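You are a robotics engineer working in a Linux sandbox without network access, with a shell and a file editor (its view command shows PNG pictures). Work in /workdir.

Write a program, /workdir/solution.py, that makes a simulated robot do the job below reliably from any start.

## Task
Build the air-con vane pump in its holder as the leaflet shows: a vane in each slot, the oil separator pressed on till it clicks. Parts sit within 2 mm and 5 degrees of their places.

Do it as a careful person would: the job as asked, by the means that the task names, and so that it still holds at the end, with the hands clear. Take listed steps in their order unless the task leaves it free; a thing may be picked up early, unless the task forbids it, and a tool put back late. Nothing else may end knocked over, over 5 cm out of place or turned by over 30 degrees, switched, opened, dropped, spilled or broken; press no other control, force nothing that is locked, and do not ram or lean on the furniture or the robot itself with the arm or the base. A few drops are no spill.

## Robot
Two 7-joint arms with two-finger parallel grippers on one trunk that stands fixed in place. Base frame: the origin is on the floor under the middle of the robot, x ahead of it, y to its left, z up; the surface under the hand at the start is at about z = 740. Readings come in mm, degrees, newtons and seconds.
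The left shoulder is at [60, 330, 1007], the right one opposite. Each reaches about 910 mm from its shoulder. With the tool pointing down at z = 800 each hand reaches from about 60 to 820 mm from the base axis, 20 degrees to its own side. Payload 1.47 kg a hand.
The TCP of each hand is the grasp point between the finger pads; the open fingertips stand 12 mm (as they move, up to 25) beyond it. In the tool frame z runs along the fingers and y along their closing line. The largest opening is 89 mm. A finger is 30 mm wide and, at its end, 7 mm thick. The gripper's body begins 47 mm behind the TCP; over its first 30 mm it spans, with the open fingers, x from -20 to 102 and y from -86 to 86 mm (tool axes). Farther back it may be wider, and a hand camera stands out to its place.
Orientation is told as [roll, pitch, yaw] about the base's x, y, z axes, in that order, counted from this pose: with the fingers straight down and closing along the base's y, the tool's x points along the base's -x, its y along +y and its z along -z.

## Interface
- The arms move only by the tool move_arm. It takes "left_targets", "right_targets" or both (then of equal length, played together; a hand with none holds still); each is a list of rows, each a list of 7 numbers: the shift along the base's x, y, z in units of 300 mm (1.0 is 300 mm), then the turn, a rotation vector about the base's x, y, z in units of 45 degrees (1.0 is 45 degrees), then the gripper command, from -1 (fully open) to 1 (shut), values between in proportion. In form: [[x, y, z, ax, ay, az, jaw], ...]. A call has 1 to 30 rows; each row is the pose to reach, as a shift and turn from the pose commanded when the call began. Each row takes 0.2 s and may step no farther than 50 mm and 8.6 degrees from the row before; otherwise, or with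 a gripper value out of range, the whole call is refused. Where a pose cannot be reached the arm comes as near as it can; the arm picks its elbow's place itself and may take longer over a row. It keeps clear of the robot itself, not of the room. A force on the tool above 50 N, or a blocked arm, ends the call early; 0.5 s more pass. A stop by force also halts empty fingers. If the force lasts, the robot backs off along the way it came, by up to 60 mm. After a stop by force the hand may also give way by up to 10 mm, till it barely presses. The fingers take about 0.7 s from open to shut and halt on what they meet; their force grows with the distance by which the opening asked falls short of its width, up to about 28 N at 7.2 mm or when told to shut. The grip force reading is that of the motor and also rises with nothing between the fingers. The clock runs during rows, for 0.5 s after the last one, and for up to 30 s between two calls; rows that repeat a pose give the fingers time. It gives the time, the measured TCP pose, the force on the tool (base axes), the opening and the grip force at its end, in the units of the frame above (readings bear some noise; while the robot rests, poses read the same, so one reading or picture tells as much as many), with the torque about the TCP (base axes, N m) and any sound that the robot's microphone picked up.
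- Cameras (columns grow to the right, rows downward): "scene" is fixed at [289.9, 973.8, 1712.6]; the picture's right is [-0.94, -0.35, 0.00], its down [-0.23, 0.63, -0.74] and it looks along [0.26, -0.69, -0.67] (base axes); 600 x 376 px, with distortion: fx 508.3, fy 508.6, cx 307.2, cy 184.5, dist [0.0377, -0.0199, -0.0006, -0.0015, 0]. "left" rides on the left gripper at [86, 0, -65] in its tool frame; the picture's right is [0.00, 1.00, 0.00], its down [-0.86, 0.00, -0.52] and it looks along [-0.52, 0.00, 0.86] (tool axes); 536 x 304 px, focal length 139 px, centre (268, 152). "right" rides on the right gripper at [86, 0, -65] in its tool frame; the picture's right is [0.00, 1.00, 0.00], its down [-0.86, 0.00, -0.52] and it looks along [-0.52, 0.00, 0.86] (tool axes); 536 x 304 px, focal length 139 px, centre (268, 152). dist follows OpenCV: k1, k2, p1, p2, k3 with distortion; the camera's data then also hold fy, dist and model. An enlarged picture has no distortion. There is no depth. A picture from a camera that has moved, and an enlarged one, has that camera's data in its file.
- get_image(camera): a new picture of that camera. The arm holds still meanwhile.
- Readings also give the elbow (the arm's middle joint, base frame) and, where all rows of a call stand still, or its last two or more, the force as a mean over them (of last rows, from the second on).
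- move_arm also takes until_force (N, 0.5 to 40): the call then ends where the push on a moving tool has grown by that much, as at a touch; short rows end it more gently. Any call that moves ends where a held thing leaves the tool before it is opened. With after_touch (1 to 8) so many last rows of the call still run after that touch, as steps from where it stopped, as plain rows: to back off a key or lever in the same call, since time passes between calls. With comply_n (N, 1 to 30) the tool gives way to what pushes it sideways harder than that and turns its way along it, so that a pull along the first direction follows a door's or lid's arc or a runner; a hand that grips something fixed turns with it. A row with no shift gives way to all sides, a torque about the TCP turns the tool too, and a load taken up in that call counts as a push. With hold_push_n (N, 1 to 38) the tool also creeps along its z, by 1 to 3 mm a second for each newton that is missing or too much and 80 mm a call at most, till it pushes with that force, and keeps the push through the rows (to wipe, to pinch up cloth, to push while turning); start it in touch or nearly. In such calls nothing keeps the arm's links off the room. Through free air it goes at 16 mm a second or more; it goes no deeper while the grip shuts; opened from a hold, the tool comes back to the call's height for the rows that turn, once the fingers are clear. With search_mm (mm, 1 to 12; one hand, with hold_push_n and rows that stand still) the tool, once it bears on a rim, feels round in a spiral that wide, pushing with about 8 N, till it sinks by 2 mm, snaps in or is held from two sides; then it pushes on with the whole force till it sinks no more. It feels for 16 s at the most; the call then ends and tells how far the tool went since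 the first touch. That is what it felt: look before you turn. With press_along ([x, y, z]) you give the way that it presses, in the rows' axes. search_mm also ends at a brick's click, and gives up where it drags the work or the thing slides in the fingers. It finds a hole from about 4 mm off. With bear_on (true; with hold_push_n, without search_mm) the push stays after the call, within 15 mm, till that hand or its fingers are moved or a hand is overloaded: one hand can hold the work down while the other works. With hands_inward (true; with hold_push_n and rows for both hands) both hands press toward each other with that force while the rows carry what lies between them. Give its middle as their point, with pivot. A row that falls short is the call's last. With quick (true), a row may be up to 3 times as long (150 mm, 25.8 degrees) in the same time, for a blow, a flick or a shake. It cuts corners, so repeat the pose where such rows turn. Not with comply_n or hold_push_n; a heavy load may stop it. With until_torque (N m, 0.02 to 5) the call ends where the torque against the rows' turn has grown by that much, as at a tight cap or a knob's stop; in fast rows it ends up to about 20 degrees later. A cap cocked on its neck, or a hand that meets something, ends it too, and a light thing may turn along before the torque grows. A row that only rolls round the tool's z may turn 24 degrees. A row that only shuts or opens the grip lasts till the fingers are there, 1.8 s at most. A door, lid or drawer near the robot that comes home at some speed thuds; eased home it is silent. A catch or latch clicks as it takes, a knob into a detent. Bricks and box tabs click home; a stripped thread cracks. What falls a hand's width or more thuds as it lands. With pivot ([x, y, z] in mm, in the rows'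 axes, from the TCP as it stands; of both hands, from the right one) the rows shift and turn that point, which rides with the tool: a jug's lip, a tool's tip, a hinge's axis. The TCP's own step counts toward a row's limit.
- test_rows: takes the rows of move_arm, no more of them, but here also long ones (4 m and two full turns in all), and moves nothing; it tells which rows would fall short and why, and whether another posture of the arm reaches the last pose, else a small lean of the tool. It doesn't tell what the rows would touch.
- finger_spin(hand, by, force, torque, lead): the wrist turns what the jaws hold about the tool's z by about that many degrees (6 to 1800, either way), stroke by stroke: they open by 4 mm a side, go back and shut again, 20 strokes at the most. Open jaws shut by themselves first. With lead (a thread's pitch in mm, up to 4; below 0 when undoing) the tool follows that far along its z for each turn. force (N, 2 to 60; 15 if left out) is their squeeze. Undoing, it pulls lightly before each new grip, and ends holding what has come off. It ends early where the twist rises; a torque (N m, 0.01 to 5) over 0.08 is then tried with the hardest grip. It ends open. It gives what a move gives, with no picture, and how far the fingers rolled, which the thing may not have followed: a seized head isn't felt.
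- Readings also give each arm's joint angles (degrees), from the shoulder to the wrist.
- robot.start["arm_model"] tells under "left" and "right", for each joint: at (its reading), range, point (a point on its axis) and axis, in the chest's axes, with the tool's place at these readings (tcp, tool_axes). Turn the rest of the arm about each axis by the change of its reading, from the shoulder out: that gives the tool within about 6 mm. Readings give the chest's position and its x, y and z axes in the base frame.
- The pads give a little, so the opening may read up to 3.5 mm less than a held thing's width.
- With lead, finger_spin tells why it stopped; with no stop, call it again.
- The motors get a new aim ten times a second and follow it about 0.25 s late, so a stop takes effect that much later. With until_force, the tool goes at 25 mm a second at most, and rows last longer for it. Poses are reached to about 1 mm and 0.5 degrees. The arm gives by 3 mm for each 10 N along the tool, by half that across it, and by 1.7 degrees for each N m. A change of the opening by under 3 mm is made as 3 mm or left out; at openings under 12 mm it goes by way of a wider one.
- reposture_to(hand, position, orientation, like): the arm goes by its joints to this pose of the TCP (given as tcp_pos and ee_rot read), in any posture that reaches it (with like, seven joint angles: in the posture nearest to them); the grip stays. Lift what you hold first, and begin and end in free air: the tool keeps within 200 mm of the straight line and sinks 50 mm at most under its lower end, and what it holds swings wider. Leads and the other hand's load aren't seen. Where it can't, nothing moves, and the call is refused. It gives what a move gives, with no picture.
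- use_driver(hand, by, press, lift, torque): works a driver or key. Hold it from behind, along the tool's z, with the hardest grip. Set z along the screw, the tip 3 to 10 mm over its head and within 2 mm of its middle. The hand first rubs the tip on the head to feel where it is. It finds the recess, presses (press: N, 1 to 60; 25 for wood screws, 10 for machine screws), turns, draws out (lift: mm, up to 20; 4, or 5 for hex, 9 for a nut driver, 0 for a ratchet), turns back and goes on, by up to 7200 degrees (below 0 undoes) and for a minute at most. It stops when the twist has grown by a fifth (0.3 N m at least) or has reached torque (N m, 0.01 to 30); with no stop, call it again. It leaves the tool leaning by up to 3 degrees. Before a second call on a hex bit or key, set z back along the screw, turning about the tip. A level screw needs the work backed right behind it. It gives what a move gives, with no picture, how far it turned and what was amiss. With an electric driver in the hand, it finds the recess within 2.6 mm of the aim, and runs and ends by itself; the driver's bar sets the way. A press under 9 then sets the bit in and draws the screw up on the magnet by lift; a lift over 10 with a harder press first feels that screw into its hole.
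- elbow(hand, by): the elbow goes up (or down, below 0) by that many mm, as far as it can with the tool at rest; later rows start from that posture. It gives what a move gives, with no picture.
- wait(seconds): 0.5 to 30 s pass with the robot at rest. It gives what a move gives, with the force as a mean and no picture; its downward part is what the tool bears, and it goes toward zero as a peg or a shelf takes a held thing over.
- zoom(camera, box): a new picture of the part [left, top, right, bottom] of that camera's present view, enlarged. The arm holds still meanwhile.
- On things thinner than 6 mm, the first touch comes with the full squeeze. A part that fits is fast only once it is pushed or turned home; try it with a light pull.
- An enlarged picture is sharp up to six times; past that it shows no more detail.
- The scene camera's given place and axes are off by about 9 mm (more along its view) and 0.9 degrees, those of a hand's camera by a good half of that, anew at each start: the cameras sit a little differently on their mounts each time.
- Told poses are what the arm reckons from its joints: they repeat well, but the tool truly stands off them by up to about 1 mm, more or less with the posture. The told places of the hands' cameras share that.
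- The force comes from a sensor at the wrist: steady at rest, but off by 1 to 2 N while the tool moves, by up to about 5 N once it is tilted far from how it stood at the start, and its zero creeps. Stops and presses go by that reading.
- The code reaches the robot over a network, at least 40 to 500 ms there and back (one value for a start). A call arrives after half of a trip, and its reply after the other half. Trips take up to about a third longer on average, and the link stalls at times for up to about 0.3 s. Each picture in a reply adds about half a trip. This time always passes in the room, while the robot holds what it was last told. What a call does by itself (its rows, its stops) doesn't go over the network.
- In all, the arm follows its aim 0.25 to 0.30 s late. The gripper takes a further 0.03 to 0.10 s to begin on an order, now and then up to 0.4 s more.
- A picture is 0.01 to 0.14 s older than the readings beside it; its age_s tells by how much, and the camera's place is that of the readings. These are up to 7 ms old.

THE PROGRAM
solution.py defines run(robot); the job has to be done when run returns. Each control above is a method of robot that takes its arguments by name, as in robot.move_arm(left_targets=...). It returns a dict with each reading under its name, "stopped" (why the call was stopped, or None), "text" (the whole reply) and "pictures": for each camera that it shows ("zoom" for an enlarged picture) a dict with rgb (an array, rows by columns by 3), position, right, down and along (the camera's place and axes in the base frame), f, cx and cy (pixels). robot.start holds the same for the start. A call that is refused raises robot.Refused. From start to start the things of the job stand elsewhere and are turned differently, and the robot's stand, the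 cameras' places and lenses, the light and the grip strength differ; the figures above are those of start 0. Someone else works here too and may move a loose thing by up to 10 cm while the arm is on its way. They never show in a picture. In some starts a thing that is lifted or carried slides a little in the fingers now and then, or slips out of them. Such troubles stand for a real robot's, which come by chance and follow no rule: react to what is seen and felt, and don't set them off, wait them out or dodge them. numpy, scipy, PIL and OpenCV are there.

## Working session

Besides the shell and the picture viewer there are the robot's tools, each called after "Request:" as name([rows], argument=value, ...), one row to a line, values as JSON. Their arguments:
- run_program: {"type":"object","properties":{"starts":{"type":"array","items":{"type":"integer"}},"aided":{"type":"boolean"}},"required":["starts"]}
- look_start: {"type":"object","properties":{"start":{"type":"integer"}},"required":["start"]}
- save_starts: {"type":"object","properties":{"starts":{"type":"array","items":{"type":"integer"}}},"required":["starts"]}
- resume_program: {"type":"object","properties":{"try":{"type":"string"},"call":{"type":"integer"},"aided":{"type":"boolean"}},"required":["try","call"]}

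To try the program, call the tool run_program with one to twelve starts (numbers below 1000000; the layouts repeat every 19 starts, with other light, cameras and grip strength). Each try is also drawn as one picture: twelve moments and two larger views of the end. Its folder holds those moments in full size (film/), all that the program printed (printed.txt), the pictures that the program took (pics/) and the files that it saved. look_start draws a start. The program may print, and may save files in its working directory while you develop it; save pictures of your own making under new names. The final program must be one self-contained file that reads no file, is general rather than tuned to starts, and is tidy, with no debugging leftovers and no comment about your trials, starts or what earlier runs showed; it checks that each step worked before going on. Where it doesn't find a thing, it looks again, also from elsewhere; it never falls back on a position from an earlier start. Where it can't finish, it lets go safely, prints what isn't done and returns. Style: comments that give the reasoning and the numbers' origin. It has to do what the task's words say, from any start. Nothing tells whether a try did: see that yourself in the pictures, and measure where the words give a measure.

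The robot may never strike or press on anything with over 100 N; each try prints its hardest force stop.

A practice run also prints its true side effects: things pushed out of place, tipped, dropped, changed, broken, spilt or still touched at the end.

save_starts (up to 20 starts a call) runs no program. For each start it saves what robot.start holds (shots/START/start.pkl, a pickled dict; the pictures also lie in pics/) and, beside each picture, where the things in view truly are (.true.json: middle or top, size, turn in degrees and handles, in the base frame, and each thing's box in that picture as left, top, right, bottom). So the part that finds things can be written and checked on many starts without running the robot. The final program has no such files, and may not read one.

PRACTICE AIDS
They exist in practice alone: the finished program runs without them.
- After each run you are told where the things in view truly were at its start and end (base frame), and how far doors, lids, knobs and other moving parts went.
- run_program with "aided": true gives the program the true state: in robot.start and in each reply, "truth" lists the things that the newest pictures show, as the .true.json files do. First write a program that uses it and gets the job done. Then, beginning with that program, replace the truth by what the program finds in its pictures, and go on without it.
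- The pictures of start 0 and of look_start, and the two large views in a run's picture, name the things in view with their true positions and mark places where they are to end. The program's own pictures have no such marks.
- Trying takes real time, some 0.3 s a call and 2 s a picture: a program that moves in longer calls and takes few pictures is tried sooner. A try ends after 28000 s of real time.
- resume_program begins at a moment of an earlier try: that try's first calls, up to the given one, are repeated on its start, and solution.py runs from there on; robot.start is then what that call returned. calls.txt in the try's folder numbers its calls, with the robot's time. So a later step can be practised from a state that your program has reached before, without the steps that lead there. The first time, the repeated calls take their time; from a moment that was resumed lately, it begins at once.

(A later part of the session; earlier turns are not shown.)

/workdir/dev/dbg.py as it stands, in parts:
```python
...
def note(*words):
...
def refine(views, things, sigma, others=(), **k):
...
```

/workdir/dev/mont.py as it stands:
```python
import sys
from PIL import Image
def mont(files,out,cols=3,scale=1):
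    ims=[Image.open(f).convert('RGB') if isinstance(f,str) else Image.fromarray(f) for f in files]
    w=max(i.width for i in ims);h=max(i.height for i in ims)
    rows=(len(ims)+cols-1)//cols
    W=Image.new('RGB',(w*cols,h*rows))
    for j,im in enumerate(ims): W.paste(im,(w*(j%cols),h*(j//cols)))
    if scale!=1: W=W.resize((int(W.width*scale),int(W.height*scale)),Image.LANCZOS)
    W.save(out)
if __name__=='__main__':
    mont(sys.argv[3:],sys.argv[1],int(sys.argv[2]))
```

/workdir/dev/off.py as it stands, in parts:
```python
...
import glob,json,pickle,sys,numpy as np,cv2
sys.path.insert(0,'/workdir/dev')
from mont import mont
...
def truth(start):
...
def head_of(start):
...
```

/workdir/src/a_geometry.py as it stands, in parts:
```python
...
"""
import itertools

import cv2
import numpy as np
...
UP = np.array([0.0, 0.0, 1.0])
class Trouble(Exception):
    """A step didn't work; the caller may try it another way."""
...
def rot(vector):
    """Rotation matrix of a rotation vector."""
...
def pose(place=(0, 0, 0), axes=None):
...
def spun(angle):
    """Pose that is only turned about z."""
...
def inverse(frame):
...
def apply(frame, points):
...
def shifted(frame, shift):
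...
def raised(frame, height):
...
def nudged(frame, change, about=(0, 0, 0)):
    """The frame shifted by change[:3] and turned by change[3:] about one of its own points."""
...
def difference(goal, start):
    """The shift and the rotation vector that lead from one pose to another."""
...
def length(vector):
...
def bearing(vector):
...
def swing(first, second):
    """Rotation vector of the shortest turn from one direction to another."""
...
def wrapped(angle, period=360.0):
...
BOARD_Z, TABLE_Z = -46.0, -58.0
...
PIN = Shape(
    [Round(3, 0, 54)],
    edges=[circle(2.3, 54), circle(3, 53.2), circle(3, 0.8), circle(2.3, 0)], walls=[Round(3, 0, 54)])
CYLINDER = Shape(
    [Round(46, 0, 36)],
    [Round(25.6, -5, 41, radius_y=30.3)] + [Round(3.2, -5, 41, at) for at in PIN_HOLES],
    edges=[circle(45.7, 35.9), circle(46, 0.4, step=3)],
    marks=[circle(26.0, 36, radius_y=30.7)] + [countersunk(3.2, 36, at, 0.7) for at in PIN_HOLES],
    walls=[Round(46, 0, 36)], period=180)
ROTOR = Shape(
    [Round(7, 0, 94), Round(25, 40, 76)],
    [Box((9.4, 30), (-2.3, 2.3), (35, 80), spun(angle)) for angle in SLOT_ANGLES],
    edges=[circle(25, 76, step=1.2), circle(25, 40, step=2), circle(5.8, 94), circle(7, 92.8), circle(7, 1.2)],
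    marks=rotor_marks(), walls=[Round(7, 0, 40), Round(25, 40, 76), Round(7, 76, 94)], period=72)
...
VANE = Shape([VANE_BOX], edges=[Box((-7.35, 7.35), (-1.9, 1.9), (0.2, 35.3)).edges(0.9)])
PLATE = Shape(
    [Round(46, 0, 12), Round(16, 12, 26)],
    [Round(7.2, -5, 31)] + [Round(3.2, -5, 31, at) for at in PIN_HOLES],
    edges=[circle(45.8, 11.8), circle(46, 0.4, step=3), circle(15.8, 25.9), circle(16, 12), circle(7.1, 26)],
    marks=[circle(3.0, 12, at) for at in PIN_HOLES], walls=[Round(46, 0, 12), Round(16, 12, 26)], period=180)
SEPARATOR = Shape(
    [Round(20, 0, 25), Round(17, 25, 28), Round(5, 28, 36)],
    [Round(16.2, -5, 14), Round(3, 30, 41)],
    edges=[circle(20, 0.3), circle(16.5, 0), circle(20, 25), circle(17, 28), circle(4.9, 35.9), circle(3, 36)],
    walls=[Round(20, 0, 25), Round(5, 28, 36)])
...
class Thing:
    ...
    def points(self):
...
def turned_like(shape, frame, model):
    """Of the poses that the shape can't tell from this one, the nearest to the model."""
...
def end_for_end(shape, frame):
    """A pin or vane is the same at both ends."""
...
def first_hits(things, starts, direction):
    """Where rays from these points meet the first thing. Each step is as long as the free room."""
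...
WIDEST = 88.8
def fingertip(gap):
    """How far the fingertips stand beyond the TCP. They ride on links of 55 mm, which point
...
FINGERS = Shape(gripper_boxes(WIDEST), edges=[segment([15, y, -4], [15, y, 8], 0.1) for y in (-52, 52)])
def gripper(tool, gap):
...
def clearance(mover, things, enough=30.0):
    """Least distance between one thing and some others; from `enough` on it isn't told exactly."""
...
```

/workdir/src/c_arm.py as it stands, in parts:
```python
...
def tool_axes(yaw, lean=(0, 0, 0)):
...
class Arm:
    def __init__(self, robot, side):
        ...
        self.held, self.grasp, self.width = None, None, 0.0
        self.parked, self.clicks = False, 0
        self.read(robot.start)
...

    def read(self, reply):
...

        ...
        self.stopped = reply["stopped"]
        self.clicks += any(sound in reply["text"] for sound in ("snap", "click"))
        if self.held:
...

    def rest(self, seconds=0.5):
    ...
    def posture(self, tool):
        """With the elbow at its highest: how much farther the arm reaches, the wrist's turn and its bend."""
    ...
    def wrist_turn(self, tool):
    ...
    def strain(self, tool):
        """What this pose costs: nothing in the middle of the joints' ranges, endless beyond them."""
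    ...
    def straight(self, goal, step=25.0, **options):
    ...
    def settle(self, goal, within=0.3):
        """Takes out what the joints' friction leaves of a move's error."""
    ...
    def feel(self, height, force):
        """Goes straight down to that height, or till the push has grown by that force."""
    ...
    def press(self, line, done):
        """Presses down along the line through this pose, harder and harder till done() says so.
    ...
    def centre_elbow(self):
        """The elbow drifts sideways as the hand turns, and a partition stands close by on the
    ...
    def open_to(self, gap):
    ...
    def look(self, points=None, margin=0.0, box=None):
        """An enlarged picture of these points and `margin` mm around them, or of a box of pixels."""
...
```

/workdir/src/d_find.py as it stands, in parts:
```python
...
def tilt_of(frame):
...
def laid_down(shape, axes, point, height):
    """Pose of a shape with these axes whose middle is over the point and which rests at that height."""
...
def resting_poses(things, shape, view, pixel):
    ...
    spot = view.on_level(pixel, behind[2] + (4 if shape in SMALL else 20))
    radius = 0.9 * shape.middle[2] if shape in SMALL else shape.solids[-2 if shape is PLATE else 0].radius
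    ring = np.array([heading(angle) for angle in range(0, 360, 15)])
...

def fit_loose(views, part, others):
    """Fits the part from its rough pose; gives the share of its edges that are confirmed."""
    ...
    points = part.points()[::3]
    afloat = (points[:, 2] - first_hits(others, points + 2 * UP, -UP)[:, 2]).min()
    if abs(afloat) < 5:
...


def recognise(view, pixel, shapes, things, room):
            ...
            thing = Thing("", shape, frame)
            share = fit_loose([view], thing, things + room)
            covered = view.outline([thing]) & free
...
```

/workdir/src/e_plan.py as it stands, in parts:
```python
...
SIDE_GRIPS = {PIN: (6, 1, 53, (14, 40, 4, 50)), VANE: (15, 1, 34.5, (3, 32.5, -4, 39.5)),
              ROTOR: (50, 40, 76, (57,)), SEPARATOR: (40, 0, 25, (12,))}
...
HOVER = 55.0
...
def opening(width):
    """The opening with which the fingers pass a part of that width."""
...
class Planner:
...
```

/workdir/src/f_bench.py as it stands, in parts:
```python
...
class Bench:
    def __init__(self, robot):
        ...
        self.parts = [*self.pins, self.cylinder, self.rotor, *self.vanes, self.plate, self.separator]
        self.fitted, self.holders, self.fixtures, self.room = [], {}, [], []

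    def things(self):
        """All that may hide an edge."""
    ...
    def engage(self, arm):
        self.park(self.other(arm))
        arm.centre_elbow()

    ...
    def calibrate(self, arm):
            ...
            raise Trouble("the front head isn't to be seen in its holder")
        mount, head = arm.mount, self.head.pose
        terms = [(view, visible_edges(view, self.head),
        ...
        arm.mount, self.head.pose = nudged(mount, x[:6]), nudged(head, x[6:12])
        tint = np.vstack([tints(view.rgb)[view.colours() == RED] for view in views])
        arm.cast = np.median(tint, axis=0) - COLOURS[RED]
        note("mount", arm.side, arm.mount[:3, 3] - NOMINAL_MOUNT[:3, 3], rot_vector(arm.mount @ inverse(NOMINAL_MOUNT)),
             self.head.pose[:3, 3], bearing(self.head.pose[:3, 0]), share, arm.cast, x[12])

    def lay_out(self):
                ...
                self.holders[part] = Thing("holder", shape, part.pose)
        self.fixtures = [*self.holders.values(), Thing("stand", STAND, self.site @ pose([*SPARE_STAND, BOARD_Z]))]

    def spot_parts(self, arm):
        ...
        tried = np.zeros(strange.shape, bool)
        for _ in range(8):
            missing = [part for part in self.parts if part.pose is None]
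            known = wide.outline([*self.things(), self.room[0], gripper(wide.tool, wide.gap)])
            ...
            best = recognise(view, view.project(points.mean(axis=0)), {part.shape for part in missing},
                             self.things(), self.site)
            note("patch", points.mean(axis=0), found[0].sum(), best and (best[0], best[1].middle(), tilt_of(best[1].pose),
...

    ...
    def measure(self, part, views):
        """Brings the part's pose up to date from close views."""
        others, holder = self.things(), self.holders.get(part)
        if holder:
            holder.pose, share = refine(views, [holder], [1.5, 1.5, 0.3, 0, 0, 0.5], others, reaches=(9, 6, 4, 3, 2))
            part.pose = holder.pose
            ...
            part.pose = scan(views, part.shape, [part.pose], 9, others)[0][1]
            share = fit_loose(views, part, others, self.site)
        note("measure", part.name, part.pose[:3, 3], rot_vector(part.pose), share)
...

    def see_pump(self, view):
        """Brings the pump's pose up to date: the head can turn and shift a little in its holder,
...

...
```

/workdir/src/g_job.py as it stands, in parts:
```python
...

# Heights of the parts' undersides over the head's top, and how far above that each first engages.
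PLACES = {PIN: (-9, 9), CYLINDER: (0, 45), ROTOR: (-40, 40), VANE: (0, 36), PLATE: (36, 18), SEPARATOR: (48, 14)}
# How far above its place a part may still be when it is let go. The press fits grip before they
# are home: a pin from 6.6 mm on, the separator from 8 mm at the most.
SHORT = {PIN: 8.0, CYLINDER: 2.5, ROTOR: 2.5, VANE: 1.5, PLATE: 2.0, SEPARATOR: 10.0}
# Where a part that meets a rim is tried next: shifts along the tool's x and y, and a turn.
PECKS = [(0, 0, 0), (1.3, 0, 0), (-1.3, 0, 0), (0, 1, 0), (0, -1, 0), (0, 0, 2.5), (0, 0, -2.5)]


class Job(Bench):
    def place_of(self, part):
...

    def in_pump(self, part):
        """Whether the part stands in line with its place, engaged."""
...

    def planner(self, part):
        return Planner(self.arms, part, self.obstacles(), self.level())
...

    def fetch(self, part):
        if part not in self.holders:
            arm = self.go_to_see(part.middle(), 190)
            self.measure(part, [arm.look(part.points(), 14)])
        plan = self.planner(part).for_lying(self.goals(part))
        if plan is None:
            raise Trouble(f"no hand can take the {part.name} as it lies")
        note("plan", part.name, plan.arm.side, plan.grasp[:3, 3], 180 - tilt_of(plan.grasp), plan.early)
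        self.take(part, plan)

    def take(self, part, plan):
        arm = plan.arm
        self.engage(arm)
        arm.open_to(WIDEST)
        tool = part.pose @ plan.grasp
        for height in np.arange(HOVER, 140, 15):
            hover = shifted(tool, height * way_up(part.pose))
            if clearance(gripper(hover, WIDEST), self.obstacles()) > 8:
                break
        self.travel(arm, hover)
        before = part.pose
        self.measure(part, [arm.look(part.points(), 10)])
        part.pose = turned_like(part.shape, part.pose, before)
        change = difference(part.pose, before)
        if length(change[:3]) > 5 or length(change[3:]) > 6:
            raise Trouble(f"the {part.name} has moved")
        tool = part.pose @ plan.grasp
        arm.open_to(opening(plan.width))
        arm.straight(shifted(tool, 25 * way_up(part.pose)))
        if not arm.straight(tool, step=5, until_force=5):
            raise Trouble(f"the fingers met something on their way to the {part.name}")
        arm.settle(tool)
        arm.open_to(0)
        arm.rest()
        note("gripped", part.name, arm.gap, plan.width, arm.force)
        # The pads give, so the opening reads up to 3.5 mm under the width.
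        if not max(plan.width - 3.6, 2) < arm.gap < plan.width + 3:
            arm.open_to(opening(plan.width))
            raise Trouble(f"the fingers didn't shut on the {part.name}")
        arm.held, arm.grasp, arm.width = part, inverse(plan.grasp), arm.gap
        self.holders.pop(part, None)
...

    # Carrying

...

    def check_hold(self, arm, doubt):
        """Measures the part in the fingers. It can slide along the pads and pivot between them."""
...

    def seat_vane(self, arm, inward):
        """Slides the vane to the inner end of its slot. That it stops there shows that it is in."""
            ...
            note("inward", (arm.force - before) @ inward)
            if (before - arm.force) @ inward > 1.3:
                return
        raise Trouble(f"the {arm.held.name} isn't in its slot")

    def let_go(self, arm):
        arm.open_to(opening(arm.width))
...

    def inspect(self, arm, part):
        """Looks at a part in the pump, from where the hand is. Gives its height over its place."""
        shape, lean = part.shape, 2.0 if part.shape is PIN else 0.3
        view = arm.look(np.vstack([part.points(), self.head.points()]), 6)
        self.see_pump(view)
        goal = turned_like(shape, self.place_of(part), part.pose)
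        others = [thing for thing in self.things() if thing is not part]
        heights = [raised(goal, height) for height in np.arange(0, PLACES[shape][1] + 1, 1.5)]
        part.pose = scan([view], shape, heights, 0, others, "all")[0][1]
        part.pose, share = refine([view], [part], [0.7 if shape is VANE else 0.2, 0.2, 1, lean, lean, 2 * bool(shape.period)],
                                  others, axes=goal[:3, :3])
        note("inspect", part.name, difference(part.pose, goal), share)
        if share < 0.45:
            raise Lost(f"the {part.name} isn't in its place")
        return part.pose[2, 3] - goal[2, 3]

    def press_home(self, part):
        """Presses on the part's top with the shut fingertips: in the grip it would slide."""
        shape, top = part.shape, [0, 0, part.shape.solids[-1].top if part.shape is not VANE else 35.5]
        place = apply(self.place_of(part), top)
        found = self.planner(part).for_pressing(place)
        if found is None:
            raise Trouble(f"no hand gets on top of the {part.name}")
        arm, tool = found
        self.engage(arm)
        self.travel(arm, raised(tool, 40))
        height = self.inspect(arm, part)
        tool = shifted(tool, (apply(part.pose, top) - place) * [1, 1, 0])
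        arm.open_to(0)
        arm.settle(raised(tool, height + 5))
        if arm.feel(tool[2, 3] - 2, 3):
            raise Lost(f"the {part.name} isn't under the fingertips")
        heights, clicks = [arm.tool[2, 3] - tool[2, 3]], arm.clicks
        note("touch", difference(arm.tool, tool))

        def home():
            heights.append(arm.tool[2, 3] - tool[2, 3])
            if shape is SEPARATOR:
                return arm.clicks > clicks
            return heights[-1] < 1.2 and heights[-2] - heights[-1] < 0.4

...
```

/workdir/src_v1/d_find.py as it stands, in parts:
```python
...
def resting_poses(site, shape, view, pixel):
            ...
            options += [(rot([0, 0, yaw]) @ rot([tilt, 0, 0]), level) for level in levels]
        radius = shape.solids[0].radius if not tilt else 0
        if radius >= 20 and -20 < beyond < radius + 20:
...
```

```bash
cd /workdir; cat > dev/ed.py <<'E'
def sub(f,a,b,n=1):
    f='/workdir/'+f; s=open(f).read(); assert a in s,(f,a); open(f,'w').write(s.replace(a,b,n))
def between(f,a,b,new):
    f='/workdir/'+f; s=open(f).read(); i=s.index(a); j=s.index(b,i) if b else len(s); open(f,'w').write(s[:i]+new+s[j:])
A,B,C,D,P,F,G=['src/'+n+'.py' for n in 'a_geometry b_vision c_arm d_find e_plan f_bench g_job'.split()]
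E
python3 - <<'E'
exec(open('dev/ed.py').read())
sub(D,"shape.solids[-2 if shape is PLATE else 0].radius","shape.solids[0].radius")
sub(D,"def fit_loose(views, part, others):","def fit_loose(views, part, others, room):")
sub(D,"first_hits(others, points + 2 * UP, -UP)","first_hits(others + room, points + 2 * UP, -UP)")
sub(D,"fit_loose([view], thing, things + room)","fit_loose([view], thing, things, room)")
sub(C,"self.parked, self.clicks = False, 0","self.parked, self.heard_click = False, False")
sub(C,'''        self.clicks += any(sound in reply["text"] for sound in ("snap", "click"))''','''        self.heard_click |= bool(re.search("heard.*(snap|click)", reply["text"]))''')
sub(A,"import itertools\n","import itertools\nimport re\n")
sub(F,'''        self.park(self.other(arm))
        arm.centre_elbow()''','''        if not self.other(arm).held:
            self.park(self.other(arm))
        arm.centre_elbow()''')
between(F,"        mount, head = arm.mount, self.head.pose","        tint = np.vstack",'''        # What counts most is the middle between the fingers, so that is measured by itself and kept.
        fingers = Thing("", FINGERS, arm.tool)
        view = arm.look(fingers.points(), 8)
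        fingers.pose = scan([view], FINGERS, [view.tool], 6, step=0.5, plane=(view.tool[:3, 1], np.zeros(3)))[0][1]
        fingers.pose, share = refine([view], [fingers], [0, 1, 1, 0, 0, 0], reaches=(4, 3, 2, 2), axes=view.tool[:3, :3])
        note("fingers", difference(fingers.pose, view.tool)[:3] @ view.tool[:3, :3], share)
        between_fingers = apply(inverse(view.camera()), fingers.middle())
        first_mount, head = arm.mount, self.head.pose

        def mount(x):
            frame = nudged(first_mount, x[:6])
            return shifted(frame, -apply(frame, between_fingers) * [0, share > 0.5, 0])

        terms = [(view, visible_edges(view, self.head),
                  lambda x, tool=view.tool: inverse(tool @ mount(x)) @ nudged(head, x[6:])) for view in views]
        x, fit = fit_edges(terms, [4, 4, 4, 1, 1, 1, 3, 3, 0.3, 0, 0, 2], (14, 10, 8, 6, 4, 3, 3, 2, 2))
        arm.mount, self.head.pose = mount(x), nudged(head, x[6:])
''')
sub(F,"bearing(self.head.pose[:3, 0]), share, arm.cast, x[12])","bearing(self.head.pose[:3, 0]), fit, arm.cast)")
sub(F,"                             self.things(), self.site)","                             self.things(), self.room)")
sub(F,"share = fit_loose(views, part, others, self.site)","share = fit_loose(views, part, others, self.room)")
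sub(F,"        for _ in range(8):\n            missing","        for _ in range(10):\n            missing")
sub(F,'''        self.fitted, self.holders, self.fixtures, self.room = [], {}, [], []
''','''        self.fitted, self.holders, self.fixtures, self.room = [], {}, [], []
        self.in_holders = set()
''')
sub(F,'''        self.fixtures = [*self.holders''','''        self.in_holders = set(self.holders)
        self.fixtures = [*self.holders''')
sub(F,'''        others, holder = self.things(), self.holders.get(part)
        if holder:
''','''        others = self.things()
        if part in self.in_holders:
            holder = self.holders[part]
''')
sub(F,'''    def see_pump(self, view):''','''    def look_at(self, part):
        self.measure(part, [self.go_to_see(part.middle(), 190).look(part.points(), 14)])

    def see_pump(self, view):''')
between(G,"# Heights of the parts' undersides","# Where a part that meets a rim",'''# Heights of the parts' undersides over the head's top, and how far above that each first engages.
PLACES = {PIN: (-9, 9), CYLINDER: (0, 45), ROTOR: (-40, 40), VANE: (0, 36), PLATE: (36, 18), SEPARATOR: (48, 14)}
# Within this height over its place a part is past all rims and may be let go. The press fits grip
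# before they are home: a pin from 6.6 mm on, the separator from 8 mm at the most.
GUIDED = {PIN: 8.0, CYLINDER: 30.0, ROTOR: 30.0, VANE: 1.5, PLATE: 7.0, SEPARATOR: 10.0}
# A part that looks this much too high isn't home. A picture tells a black vane's height only roughly.
PROUD = {CYLINDER: 2.5, ROTOR: 2.5, VANE: 6.0, PLATE: 2.0, SEPARATOR: 2.0}
PRESSABLE = (PIN, PLATE, SEPARATOR)
ATTEMPTS = 8
''')
between(G,"    def in_pump(self, part):","    def planner(",'''    def offset(self, part):
        """How far the part's underside is beside its place, and how far over it."""
        x, y, z = apply(inverse(self.place_of(part)), part.pose[:3, 3])
        return np.hypot(x, y), z

    def in_pump(self, part):
        """Whether the part needs no new grip: it is in its place, or a press will bring it there."""
        beside, over = self.offset(part)
        return beside < 3 and over < (GUIDED if part.shape in PRESSABLE else PROUD)[part.shape] and tilt_of(part.pose) < 6

''')
between(G,"    def fetch(self, part):","    # Carrying",'''    def fetch(self, part):
        """Gets the part into a hand. Gives that hand, and whether it came by way of the other one."""
        if part not in self.in_holders:
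            self.look_at(part)
        planner, plan = self.planner(part), None
        if tilt_of(part.pose) < 35:
            # A part that no grasp brings to its place is taken anyway, and then set down nearer.
            plan = planner.for_upright(self.goals(part)) or planner.for_upright([part.pose])
        elif part.shape in SIDE_GRIPS:
            plan = planner.for_lying()
        if plan is None:
            raise Trouble(f"no hand can take the {part.name} as it lies")
        note("plan", part.name, plan.arm.side, plan.grasp[:3, 3], 180 - tilt_of(plan.grasp), plan.early, plan.width)
        self.take(part, plan)
        return (self.hand_over(plan.arm), True) if plan.goal is None else (plan.arm, False)

    def take(self, part, plan):
        arm, lying = plan.arm, plan.goal is None
        self.engage(arm)
        arm.open_to(WIDEST)
        before, middle, tool = part.pose, part.middle(), part.pose @ plan.grasp
        way = UP if lying else part.pose[:3, 2]
        for height in np.arange(HOVER, 140, 15):
            hover = shifted(tool, height * way)
            if clearance(gripper(hover, WIDEST), self.obstacles()) > 8:
                break
        self.travel(arm, hover)
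        self.measure(part, [arm.look(part.points(), 10)])
        part.pose = turned_like(part.shape, part.pose, before)
        if length(part.middle() - middle) > 5 or length(difference(part.pose, before)[3:]) > (14 if lying else 6):
            raise Trouble(f"the {part.name} has moved")
        arm.open_to(opening(plan.width))
        if lying:
            # The picture gives place and heading; the height is felt, as a thin part leaves no room for error.
            turn = wrapped(bearing(part.pose[:3, 2]) - bearing(before[:3, 2]))
            tool = nudged(tool, np.r_[(part.middle() - middle) * [1, 1, 0], turn * UP], apply(inverse(tool), middle))
            arm.straight(raised(tool, 25))
            arm.feel(tool[2, 3] - 2, 3)
            if arm.tool[2, 3] > tool[2, 3] + 3:
                raise Trouble(f"the fingers met something on their way to the {part.name}")
            self.grip(arm, part, inverse(arm.tool) @ part.pose, plan.width)
        else:
            self.close_in(part, plan)
        self.in_holders.discard(part)
        arm.straight(shifted(arm.aim, 20 * way), step=5)
        note("lifted", arm.gap, arm.force, arm.torque)
        self.check_grip(arm)

    def close_in(self, part, plan):
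        """Brings the fingers in along the part's axis, and grips."""
        arm, tool = plan.arm, part.pose @ plan.grasp
        arm.straight(part.pose @ raised(plan.grasp, 25))
        if not arm.straight(tool, step=5, until_force=5):
            raise Trouble(f"the fingers met something on their way to the {part.name}")
        arm.settle(tool)
        self.grip(arm, part, inverse(plan.grasp), plan.width)

    def grip(self, arm, part, grasp, width):
        arm.open_to(0)
        arm.rest()
        note("gripped", part.name, arm.gap, width, arm.force)
        # The pads give, so the opening reads up to 3.5 mm under the width.
        if not max(width - 3.6, 2) < arm.gap < width + 3:
            arm.open_to(opening(width))
            raise Trouble(f"the fingers didn't shut on the {part.name}")
        arm.held, arm.grasp, arm.width = part, grasp, arm.gap

    def hand_over(self, giver):
        """Passes a part that was taken lying to the other hand, which takes it as if it stood."""
        part, taker = giver.held, self.other(giver)
        shape = part.shape
        if shape in SMALL and inverse(giver.grasp)[2, 3] > shape.middle[2]:
            giver.grasp = end_for_end(shape, giver.grasp)
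        # Over the free table before the board, where both arms are half stretched.
        point = np.array([500, 20 + self.site[1, 3] / 2, self.level() + 50])
        found = self.planner(part).for_passing(giver, taker, self.goals(part), point)
        if found is None:
            raise Trouble(f"the {part.name} can't change hands as it is held")
        plan, meeting = found
        note("passing", plan.grasp[:3, 3], 180 - tilt_of(plan.grasp), tilt_of(meeting), 180 - tilt_of(meeting @ inverse(giver.grasp)))
        self.travel(giver, meeting @ inverse(giver.grasp))
        self.check_grip(giver)
        self.engage(taker)
        taker.open_to(WIDEST)
        self.travel(taker, part.pose @ raised(plan.grasp, 110))
        # Two pictures from different distances tell how far off the part is.
        views = [taker.look(part.points(), 16)]
        taker.straight(part.pose @ raised(plan.grasp, 45))
        views.append(taker.look(part.points(), 14))
        before, hand = part.pose, [gripper(giver.tool, giver.gap)]
        self.find_in_fingers(giver, views, hand, play=2.0)
        part.pose = best_turn(views, shape, part.pose, hand)
        part.pose, share = refine(views, [part], [1, 1, 1, 2, 2, 2], hand)
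        note("offered", (difference(part.pose, before).reshape(2, 3) @ giver.tool[:3, :3]).ravel(), share)
        # The grasp stays as it was planned, whichever way the part turned out to be rolled.
        roll = 0 if shape is VANE else bearing(part.pose[:3, :3].T @ before[:3, 0])
        plan.grasp = spun(roll) @ plan.grasp
        if share < 0.3 or clearance(gripper(part.pose @ plan.grasp, opening(plan.width)), hand) < 0.5:
            raise Trouble(f"the {part.name} has shifted in the fingers")
        taker.open_to(opening(plan.width))
        self.close_in(part, plan)
        giver.held = None
        giver.open_to(opening(giver.width))
        self.back_off(giver, 70)
        self.park(giver)
        self.check_grip(taker)
        return taker

    def back_off(self, arm, distance):
        arm.straight(shifted(arm.aim, -distance * arm.aim[:3, 2]), step=12)

    def set_down(self, arm):
        """Lays what the hand holds on a free spot of the table, upright if it is held that way."""
        part = arm.held
        upright = tilt_of(arm.grasp) > 115 and tilt_of(part.pose) < 60
        axes = rot(swing(part.pose[:3, 2], UP) if upright else swing(arm.tool[:3, 2], -UP)) @ part.pose[:3, :3]
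        others = [thing for thing in self.things() if thing is not part]
        options = []
        for x, y, yaw in itertools.product((-185, -250), range(-200, 201, 50), range(0, 360, 30)):
            spot = apply(self.site, [x, y, TABLE_Z])
            frame = laid_down(part.shape, rot([0, 0, yaw]) @ axes, spot, spot[2])
            tool = frame @ inverse(arm.grasp)
            free = min(length((thing.middle() - spot)[:2]) - thing.shape.size for thing in others)
            options.append((arm.strain(tool) + 0.5 * max(100 - free, 0) + 0.03 * length(spot - [500, 50 * arm.sign, spot[2]])
                            + 0.03 * abs(arm.wrist_turn(tool) - arm.joints[6] - 180), tool))
        tool = min(options, key=lambda option: option[0])[1]
        self.engage(arm)
        self.travel(arm, raised(tool, 15))
        self.check_grip(arm)
        arm.feel(tool[2, 3] - 10, 3 + max(-arm.force[2], 0))
        self.let_go(arm)

''')
between(G,"    def check_hold(self, arm, doubt):","    def seat_vane(",'''    def find_in_fingers(self, arm, views, others, play=0.3):
        """Fits the held part anew: it can slide along the pads and pivot between them, and has
        only so much play across them. Gives the confirmed share."""
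        part, axes = arm.held, arm.tool[:3, :3]
        shape, pivot = part.shape, apply(inverse(arm.grasp), [0, 0, fingertip(arm.gap) - 8])
        frames = [nudged(arm.tool @ arm.grasp, np.r_[aside * axes[:, 1], pitch * axes[:, 1]], pivot)
                  for pitch in range(-30, 31, 3) for aside in ([0] if play < 1 else [-play, 0, play])]
        sigma = [4, play, 4, 0.5 + play, 6, 2 * bool(shape.period) + play * (play > 1)]
        fits = [refine(views, [Thing("", shape, frame)], sigma, others, axes=axes)
                for _, frame in scan(views, shape, frames, 12, others, "all", plane=axes.T[::2])[:4]]
        part.pose, share = max(fits, key=lambda fit: fit[1])
        return share

    def check_hold(self, arm, doubt):
        """Measures the part in the fingers."""
        self.check_grip(arm)
        part = arm.held
        view = arm.look(part.points(), 12)
        shape, expected, axes = part.shape, part.pose, arm.tool[:3, :3]
        others = [thing for thing in self.things() if thing is not part]
        kept, share = refine([view], [part], [0.8, 0.3, 0.25, 0.5, 0.5, 2 * bool(shape.period)], others, axes=axes)
        part.pose = kept
        note("in hand", (difference(part.pose, expected).reshape(2, 3) @ axes).ravel(), share, arm.gap, arm.force)
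        if shape in SMALL:
            # The hand's camera lies in the plane in which these slide. It shows whether both ends
            # are still in place; where they have gone takes a view from the side.
            edges = visible_edges(view, part, others)
            edges = edges[np.abs(edges[:, 3:] @ part.pose[:3, :3].T @ axes[:, 1]) > 0.7]
            ends = [confirmed(view, part.pose, edges[(edges[:, 2] > shape.middle[2]) == top]) for top in (False, True)]
            note("ends", np.array(ends))
            if doubt or min(ends) < 0.25 or length(difference(kept, expected)[:3]) > 1.3:
                share = self.find_in_fingers(arm, [view, self.side_view(arm)], others)
                note("slid", (difference(part.pose, expected).reshape(2, 3) @ axes).ravel(), share)
        else:
            moved_share = self.find_in_fingers(arm, [view], others)
            note("free", (difference(part.pose, expected).reshape(2, 3) @ axes).ravel(), moved_share)
            if moved_share < share + 0.06:
                part.pose = kept
        arm.grasp = inverse(arm.tool) @ part.pose

    def plan_held(self, arm):
        part = arm.held
        plan = self.planner(part).for_held(arm, inverse(arm.grasp), arm.width, self.goals(part), arm.joints[6] + 180, 0.2)[1]
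        if plan is None:
            raise Trouble(f"the {part.name} can't be put in as it is held")
        return plan

    def put(self, arm, doubt):
        """Tells whether the part went in; if not, it is still held."""
        part = arm.held
        shape, entry = part.shape, PLACES[part.shape][1]
        plan = self.plan_held(arm)
        hover = raised(plan.goal, entry + 14) @ plan.grasp
        # Beside the pump, the part shows against the board and doesn't hide the pump.
        shifts = ([-75, 0, 0], [-40, 90, 0], [-40, -90, 0], [0, 105, 0], [0, -105, 0], [0, 0, 0])
        asides = [shifted(hover, hover[:3, :3] @ shift * [1, 1, 0] + 15 * UP) for shift in shifts]
        self.travel(arm, max(asides, key=arm.reaches))
        self.check_hold(arm, doubt)
        if shape in (CYLINDER, PLATE):
            self.see_pump(arm.look(self.head.points(), 25))
        plan = self.plan_held(arm)
        self.travel(arm, raised(plan.goal, entry + 14) @ plan.grasp)
        if shape not in (CYLINDER, PLATE):
            self.see_pump(arm.look(self.head.points(), 14))
        goal = turned_like(shape, self.place_of(part), plan.goal)
        across = (goal @ plan.grasp)[:3, 1]
        for along, aside, turn in PECKS if doubt else PECKS[:1]:
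            self.check_grip(arm)
            tool = nudged(goal, np.r_[along * np.cross(across, -UP) + aside * across, turn * UP]) @ plan.grasp
            arm.settle(raised(tool, entry + 3))
            # The weight that the pump takes over counts as a push.
            weight = max(-arm.force[2], 0)
            for force in (6, 12):
                arm.feel(tool[2, 3] + (plan.early or -3), force + weight)
                short = arm.tool[2, 3] - tool[2, 3] - plan.early
                note("down", difference(arm.tool, tool), arm.force, arm.torque, "short", short)
                if shape in SMALL or not 2 < short < GUIDED[shape]:
                    break
            self.check_grip(arm)
            if short < GUIDED[shape] and (shape is not VANE or self.seat_vane(arm, -self.place_of(part)[:3, 0])):
                self.let_go(arm)
                part.pose = goal
                return True
            arm.straight(raised(tool, entry + 4), step=8)
        return False

''')
between(G,"            if (before - arm.force) @ inward > 1.3:","    def let_go(",'''            if (before - arm.force) @ inward > 1.3:
                return True
        return False

''')
between(G,"    def inspect(self, arm, part):","",'''    def inspect(self, arm, part):
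        """Looks at a part in the pump, from where the hand is. Tells whether it is home."""
        shape = part.shape
        view = arm.look(np.vstack([part.points(), self.head.points()]), 6)
        self.see_pump(view)
        goal = turned_like(shape, self.place_of(part), part.pose)
        others = [thing for thing in self.things() if thing is not part]
        heights = [raised(goal, height) for height in np.arange(0, PLACES[shape][1] + 1, 1.5)]
        part.pose = scan([view], shape, heights, 0, others, "all")[0][1]
        part.pose, share = refine([view], [part], [0.7 if shape is VANE else 0.2, 0.2, 1, 0.3, 0.3, 2 * bool(shape.period)],
                                  others, axes=goal[:3, :3])
        note("inspect", part.name, difference(part.pose, goal), share)
        if share < 0.35:
            raise Lost(f"the {part.name} isn't in its place")
        return self.offset(part)[1] < PROUD[shape]

    def press_home(self, part):
        """Presses on the part's top with the shut fingertips, as it would slide in a grip. They also
        feel its height. Gives the hand that did it."""
        shape = part.shape
        top = part.shape.solids[-1].top * UP
        place = apply(self.place_of(part), top)
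        found = self.planner(part).for_pressing(place)
        if found is None:
            raise Trouble(f"no hand gets on top of the {part.name}")
        arm, tool = found
        self.engage(arm)
        self.travel(arm, raised(tool, 40))
        self.see_pump(arm.look(self.head.points(), 14))
        tool = shifted(tool, apply(self.place_of(part), top) - place)
        arm.open_to(0)
        arm.settle(raised(tool, PLACES[shape][1] + 4))
        if arm.feel(tool[2, 3] - 3, 3):
            raise Lost(f"the {part.name} isn't under the fingertips")
        heights = [arm.tool[2, 3] - tool[2, 3]]
        note("touch", difference(arm.tool, tool))

        def home():
            heights.append(arm.tool[2, 3] - tool[2, 3])
            if shape is SEPARATOR:
                return self.left.heard_click or self.right.heard_click
            return heights[-1] < 1.2 and heights[-2] - heights[-1] < 0.4 and len(heights) > 4

        pressed = arm.press(tool, home)
        note("pressed", np.array(heights), pressed)
        arm.straight(raised(tool, 40))
        arm.open_to(WIDEST)
        part.pose = raised(turned_like(shape, self.place_of(part), part.pose), 0 if pressed else heights[-1])
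        if not pressed:
            raise Trouble(f"the {part.name} doesn't go home")
        return arm

    def check_seat(self, arm, part):
        shape = part.shape
        if shape in (PIN, SEPARATOR) or (shape is PLATE and not self.inspect(arm, part)):
            arm = self.press_home(part)
        if shape is not PIN and not self.inspect(arm, part):
            raise Trouble(f"the {part.name} stands proud")
        if shape is VANE:
            part.pose = turned_like(shape, self.place_of(part), part.pose)

    # The order of work

    def free_hands(self):
        for arm in sorted(self.arms, key=lambda arm: bool(arm.held)):
            if arm.held:
                self.set_down(arm)
            elif not arm.parked:
                self.back_off(arm, 30)

    def relocate(self, part):
        """Finds a part that was lost. It may have fallen into its place or back into its holder,
        where it would be taken for a piece of these."""
        last = part.middle()
        over_place = self.offset(part)[0] < 25
        guesses = [(self.place_of(part), False)] * (over_place and part.shape is not VANE)
        if part in self.holders and part not in self.in_holders:
            guesses.append((self.holders[part].pose, True))
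        for part.pose, in_holder in guesses:
            self.in_holders = self.in_holders | {part} if in_holder else self.in_holders - {part}
            try:
                return self.look_at(part)
            except Lost:
                continue
        self.in_holders.discard(part)
        part.pose = None
        self.search(last * [1, 1, 0] + TABLE_HEIGHT * UP)
        if part.pose is None and over_place and part.shape in SMALL:
            # A vane in its slot looks much like the empty slot; a pin is felt for.
            part.pose = self.place_of(part)

    def fit(self, part):
        """Takes step after step, each chosen from what was last seen and felt, till the part sits."""
        lost = False
        for attempt in range(ATTEMPTS):
            try:
                if attempt:
                    self.free_hands()
                if part.pose is None:
                    self.search()
                elif lost:
                    self.relocate(part)
                if part.pose is None:
                    raise Trouble(f"the {part.name} isn't to be seen")
                if self.in_pump(part):
                    arm = self.go_to_see(part.middle(), 170)
                else:
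                    arm, doubt = self.fetch(part)
                    if not (self.put(arm, doubt) or self.put(arm, True)):
                        raise Trouble(f"the {part.name} doesn't go in")
                self.check_seat(arm, part)
                self.fitted.append(part)
                return
            except Trouble as trouble:
                note("TROUBLE", trouble)
                print(f"Setback: {trouble}.")
                lost = isinstance(trouble, Lost)
        raise Trouble(f"the {part.name} couldn't be fitted")

    def build(self):
        self.right.centre_elbow()
        self.find_board()
        self.head.pose = self.site
        for arm in self.arms:
            self.calibrate(arm)
        self.lay_out()
        self.search()
        for part in self.parts:
            self.fit(part)

    def clear_away(self):
        """Leaves nothing in the hands, and the hands beside the work."""
        for _ in range(3):
            try:
                if any(arm.held for arm in self.arms):
                    self.free_hands()
                for arm in sorted(self.arms, key=lambda arm: arm.parked):
                    self.park(arm)
                return
            except (Trouble, self.robot.Refused) as trouble:
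                print(f"Setback: {trouble}.")


def run(robot):
    job = Job(robot)
    try:
        job.build()
    except (Trouble, robot.Refused) as trouble:
        print(f"Stopped: {trouble}.")
    job.clear_away()
    missing = [part.name for part in job.parts if part not in job.fitted]
    print(f"Not fitted: {', '.join(missing)}." if missing else "The pump is built.")
''')
sub(G,'''                print(f"Setback: {trouble}.")
                lost''','''                lost''')
E
cat > dev/plans.py <<'E'
exec(open('/workdir/dev/off.py').read())
import time
class R:
    def __init__(s,n):
        s.start=pickle.load(open(f'/workdir/shots/{n}/start.pkl','rb'))
N={'oval-bore cylinder':'cylinder','slotted rotor':'rotor','compressor rear plate':'plate','oil separator':'separator'}
def job(s):
    j=Job(R(s)); j.head.pose=pose([*head_of(s),798]); j.lay_out(); T=truth(s)
    for n,a in N.items():
        if n not in T: continue
        t=T[n];p=getattr(j,a);c=np.array(t['centre'],float)
        z=first_hits(j.room[1:],c+30*UP,-UP)[2]
        p.pose=pose([c[0],c[1],z],rot([0,0,t.get('turn_deg',t.get('yaw',0))+90]))
    for a,t in ((j.left,pose([400,560,1000],tool_axes(120))),(j.right,pose([450,j.site[1,3]-330,960],tool_axes(-60)))):
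        a.tool=t;a.parked=True
    return j
if __name__=='__main__':
  print(truth(0)['slotted rotor'].keys())
  for s in map(int,sys.argv[1:]):
    j=job(s);out=[];t0=time.time()
    for p in j.parts:
        if p.pose is None: out.append('?'); p.pose=j.place_of(p); j.fitted.append(p); continue
        pl=j.planner(p).for_upright(j.goals(p))
        out.append('NONE' if pl is None else f"{pl.arm.side[0]}{180-tilt_of(pl.grasp):.0f}"+(f"e{pl.early}" if pl.early else '')+f"b{min(pl.arm.posture(f@pl.grasp)[2] for f in (p.pose,pl.goal)):.0f}")
        p.pose=j.place_of(p); j.fitted.append(p)
    print(s,*out,f'{time.time()-t0:.0f}s')
E
for g in "0 1 2 3 4" "5 6 7 8 9" "10 11 12 13 14" "15 16 17 18"; do python3 dev/plans.py $g > "/tmp/p_${g// /_}" 2>&1 & done; wait; cat /tmp/p_*; nproc
```

```text
dict_keys(['name', 'centre', 'size', 'yaw', 'tilt', 'foot_top_z', 'box'])
0 l0b49 l0b44 l0b49 l0b43 l0e16b54 l0e24b58 l0e16b60 l8e16b45 r8e24b42 r16b45 r16b40 84s
1 l8b41 l0b48 l0b54 l32b32 l0e16b61 l8e24b55 l16e24b54 l24e24b32 r16e24b47 r32b28 r24b37 69s
2 l0b44 l0b40 l0b30 l8b45 l0e16b49 l0e24b52 l0e16b54 l0e16b51 r0e24b40 r0b30 r0b48 128s
3 l0b49 l0b45 l0b43 l16b38 l0e16b59 l0e24b62 r8e16b43 r0e16b45 r0e24b43 l0b54 r8b34 143s
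4 l8b41 l0b48 l0b41 l0b45 l0e16b61 l8e24b55 l16e24b54 l24e24b32 r16e24b47 r24b33 r24b40 76s
dict_keys(['name', 'centre', 'size', 'yaw', 'tilt', 'foot_top_z', 'box'])
10 l0b49 l0b45 l0b35 r8b51 l0e16b59 l0e24b62 r8e16b43 r0e16b45 r0e24b43 r16b43 r8b52 103s
11 l0b49 l0b45 l0b34 l16b38 l0e16b59 l0e24b62 r8e16b43 r0e16b45 r0e24b43 r8b41 l0b42 126s
12 l0b45 l0b41 r0b38 l8b58 r0e16b44 r0e24b42 r0e16b41 r0e16b40 r0e24b39 l0b49 l0b49 171s
13 l0b44 l0b40 l0b27 l0b55 l0e16b49 l0e24b52 l0e16b54 l0e16b51 r0e24b40 r0b47 l0b40 106s
14 l0b47 l0b42 l0b50 l16b41 r0e16b42 r0e24b41 r0e16b40 r0e16b39 r0e24b38 r0b28 l0b43 53s
dict_keys(['name', 'centre', 'size', 'yaw', 'tilt', 'foot_top_z', 'box'])
15 l8b39 l0b47 l0b32 r16b39 r0e16b47 r0e24b45 r0e16b44 r0e16b43 r0e24b43 r0b58 r0b30 101s
16 l0b44 l0b40 l0b35 l0b51 l0e16b49 l0e24b52 l0e16b54 l0e16b51 r0e24b40 r0b30 r0b54 161s
17 l0b44 l0b40 l0b36 l0b55 l0e16b49 l0e24b52 l0e16b54 l0e16b51 r0e24b40 r0b46 l0b30 148s
18 r0b57 r0b51 l0b52 l0b61 r0e16b40 r0e24b39 r0e16b39 r0e16b38 r0e24b38 r0b58 r0b40 88s
dict_keys(['name', 'centre', 'size', 'yaw', 'tilt', 'foot_top_z', 'box'])
5 l8b39 l0b47 l0b59 r0b55 r0e16b47 r0e24b45 r0e16b44 r0e16b43 r0e24b43 r0b35 r0b37 98s
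6 l0b44 l0b40 l0b31 l0b55 l0e16b49 l0e24b52 l0e16b54 l0e16b51 r0e24b40 r0b50 l0b57 132s
7 r0b57 r0b51 l0b36 r0b53 r0e16b40 r0e24b39 r0e16b39 r0e16b38 r0e24b38 r0b39 r0b57 92s
8 r0b63 r0b57 l0b44 r0b53 r0e16b45 r0e24b44 r0e16b43 r0e16b43 r0e24b42 r0b60 r0b52 83s
9 l8b42 l0b48 l0b47 l24b38 l0e16b57 l0e24b61 l0e16b64 l8e16b50 l24e24b32 r32b28 l0b42 79s
2
```

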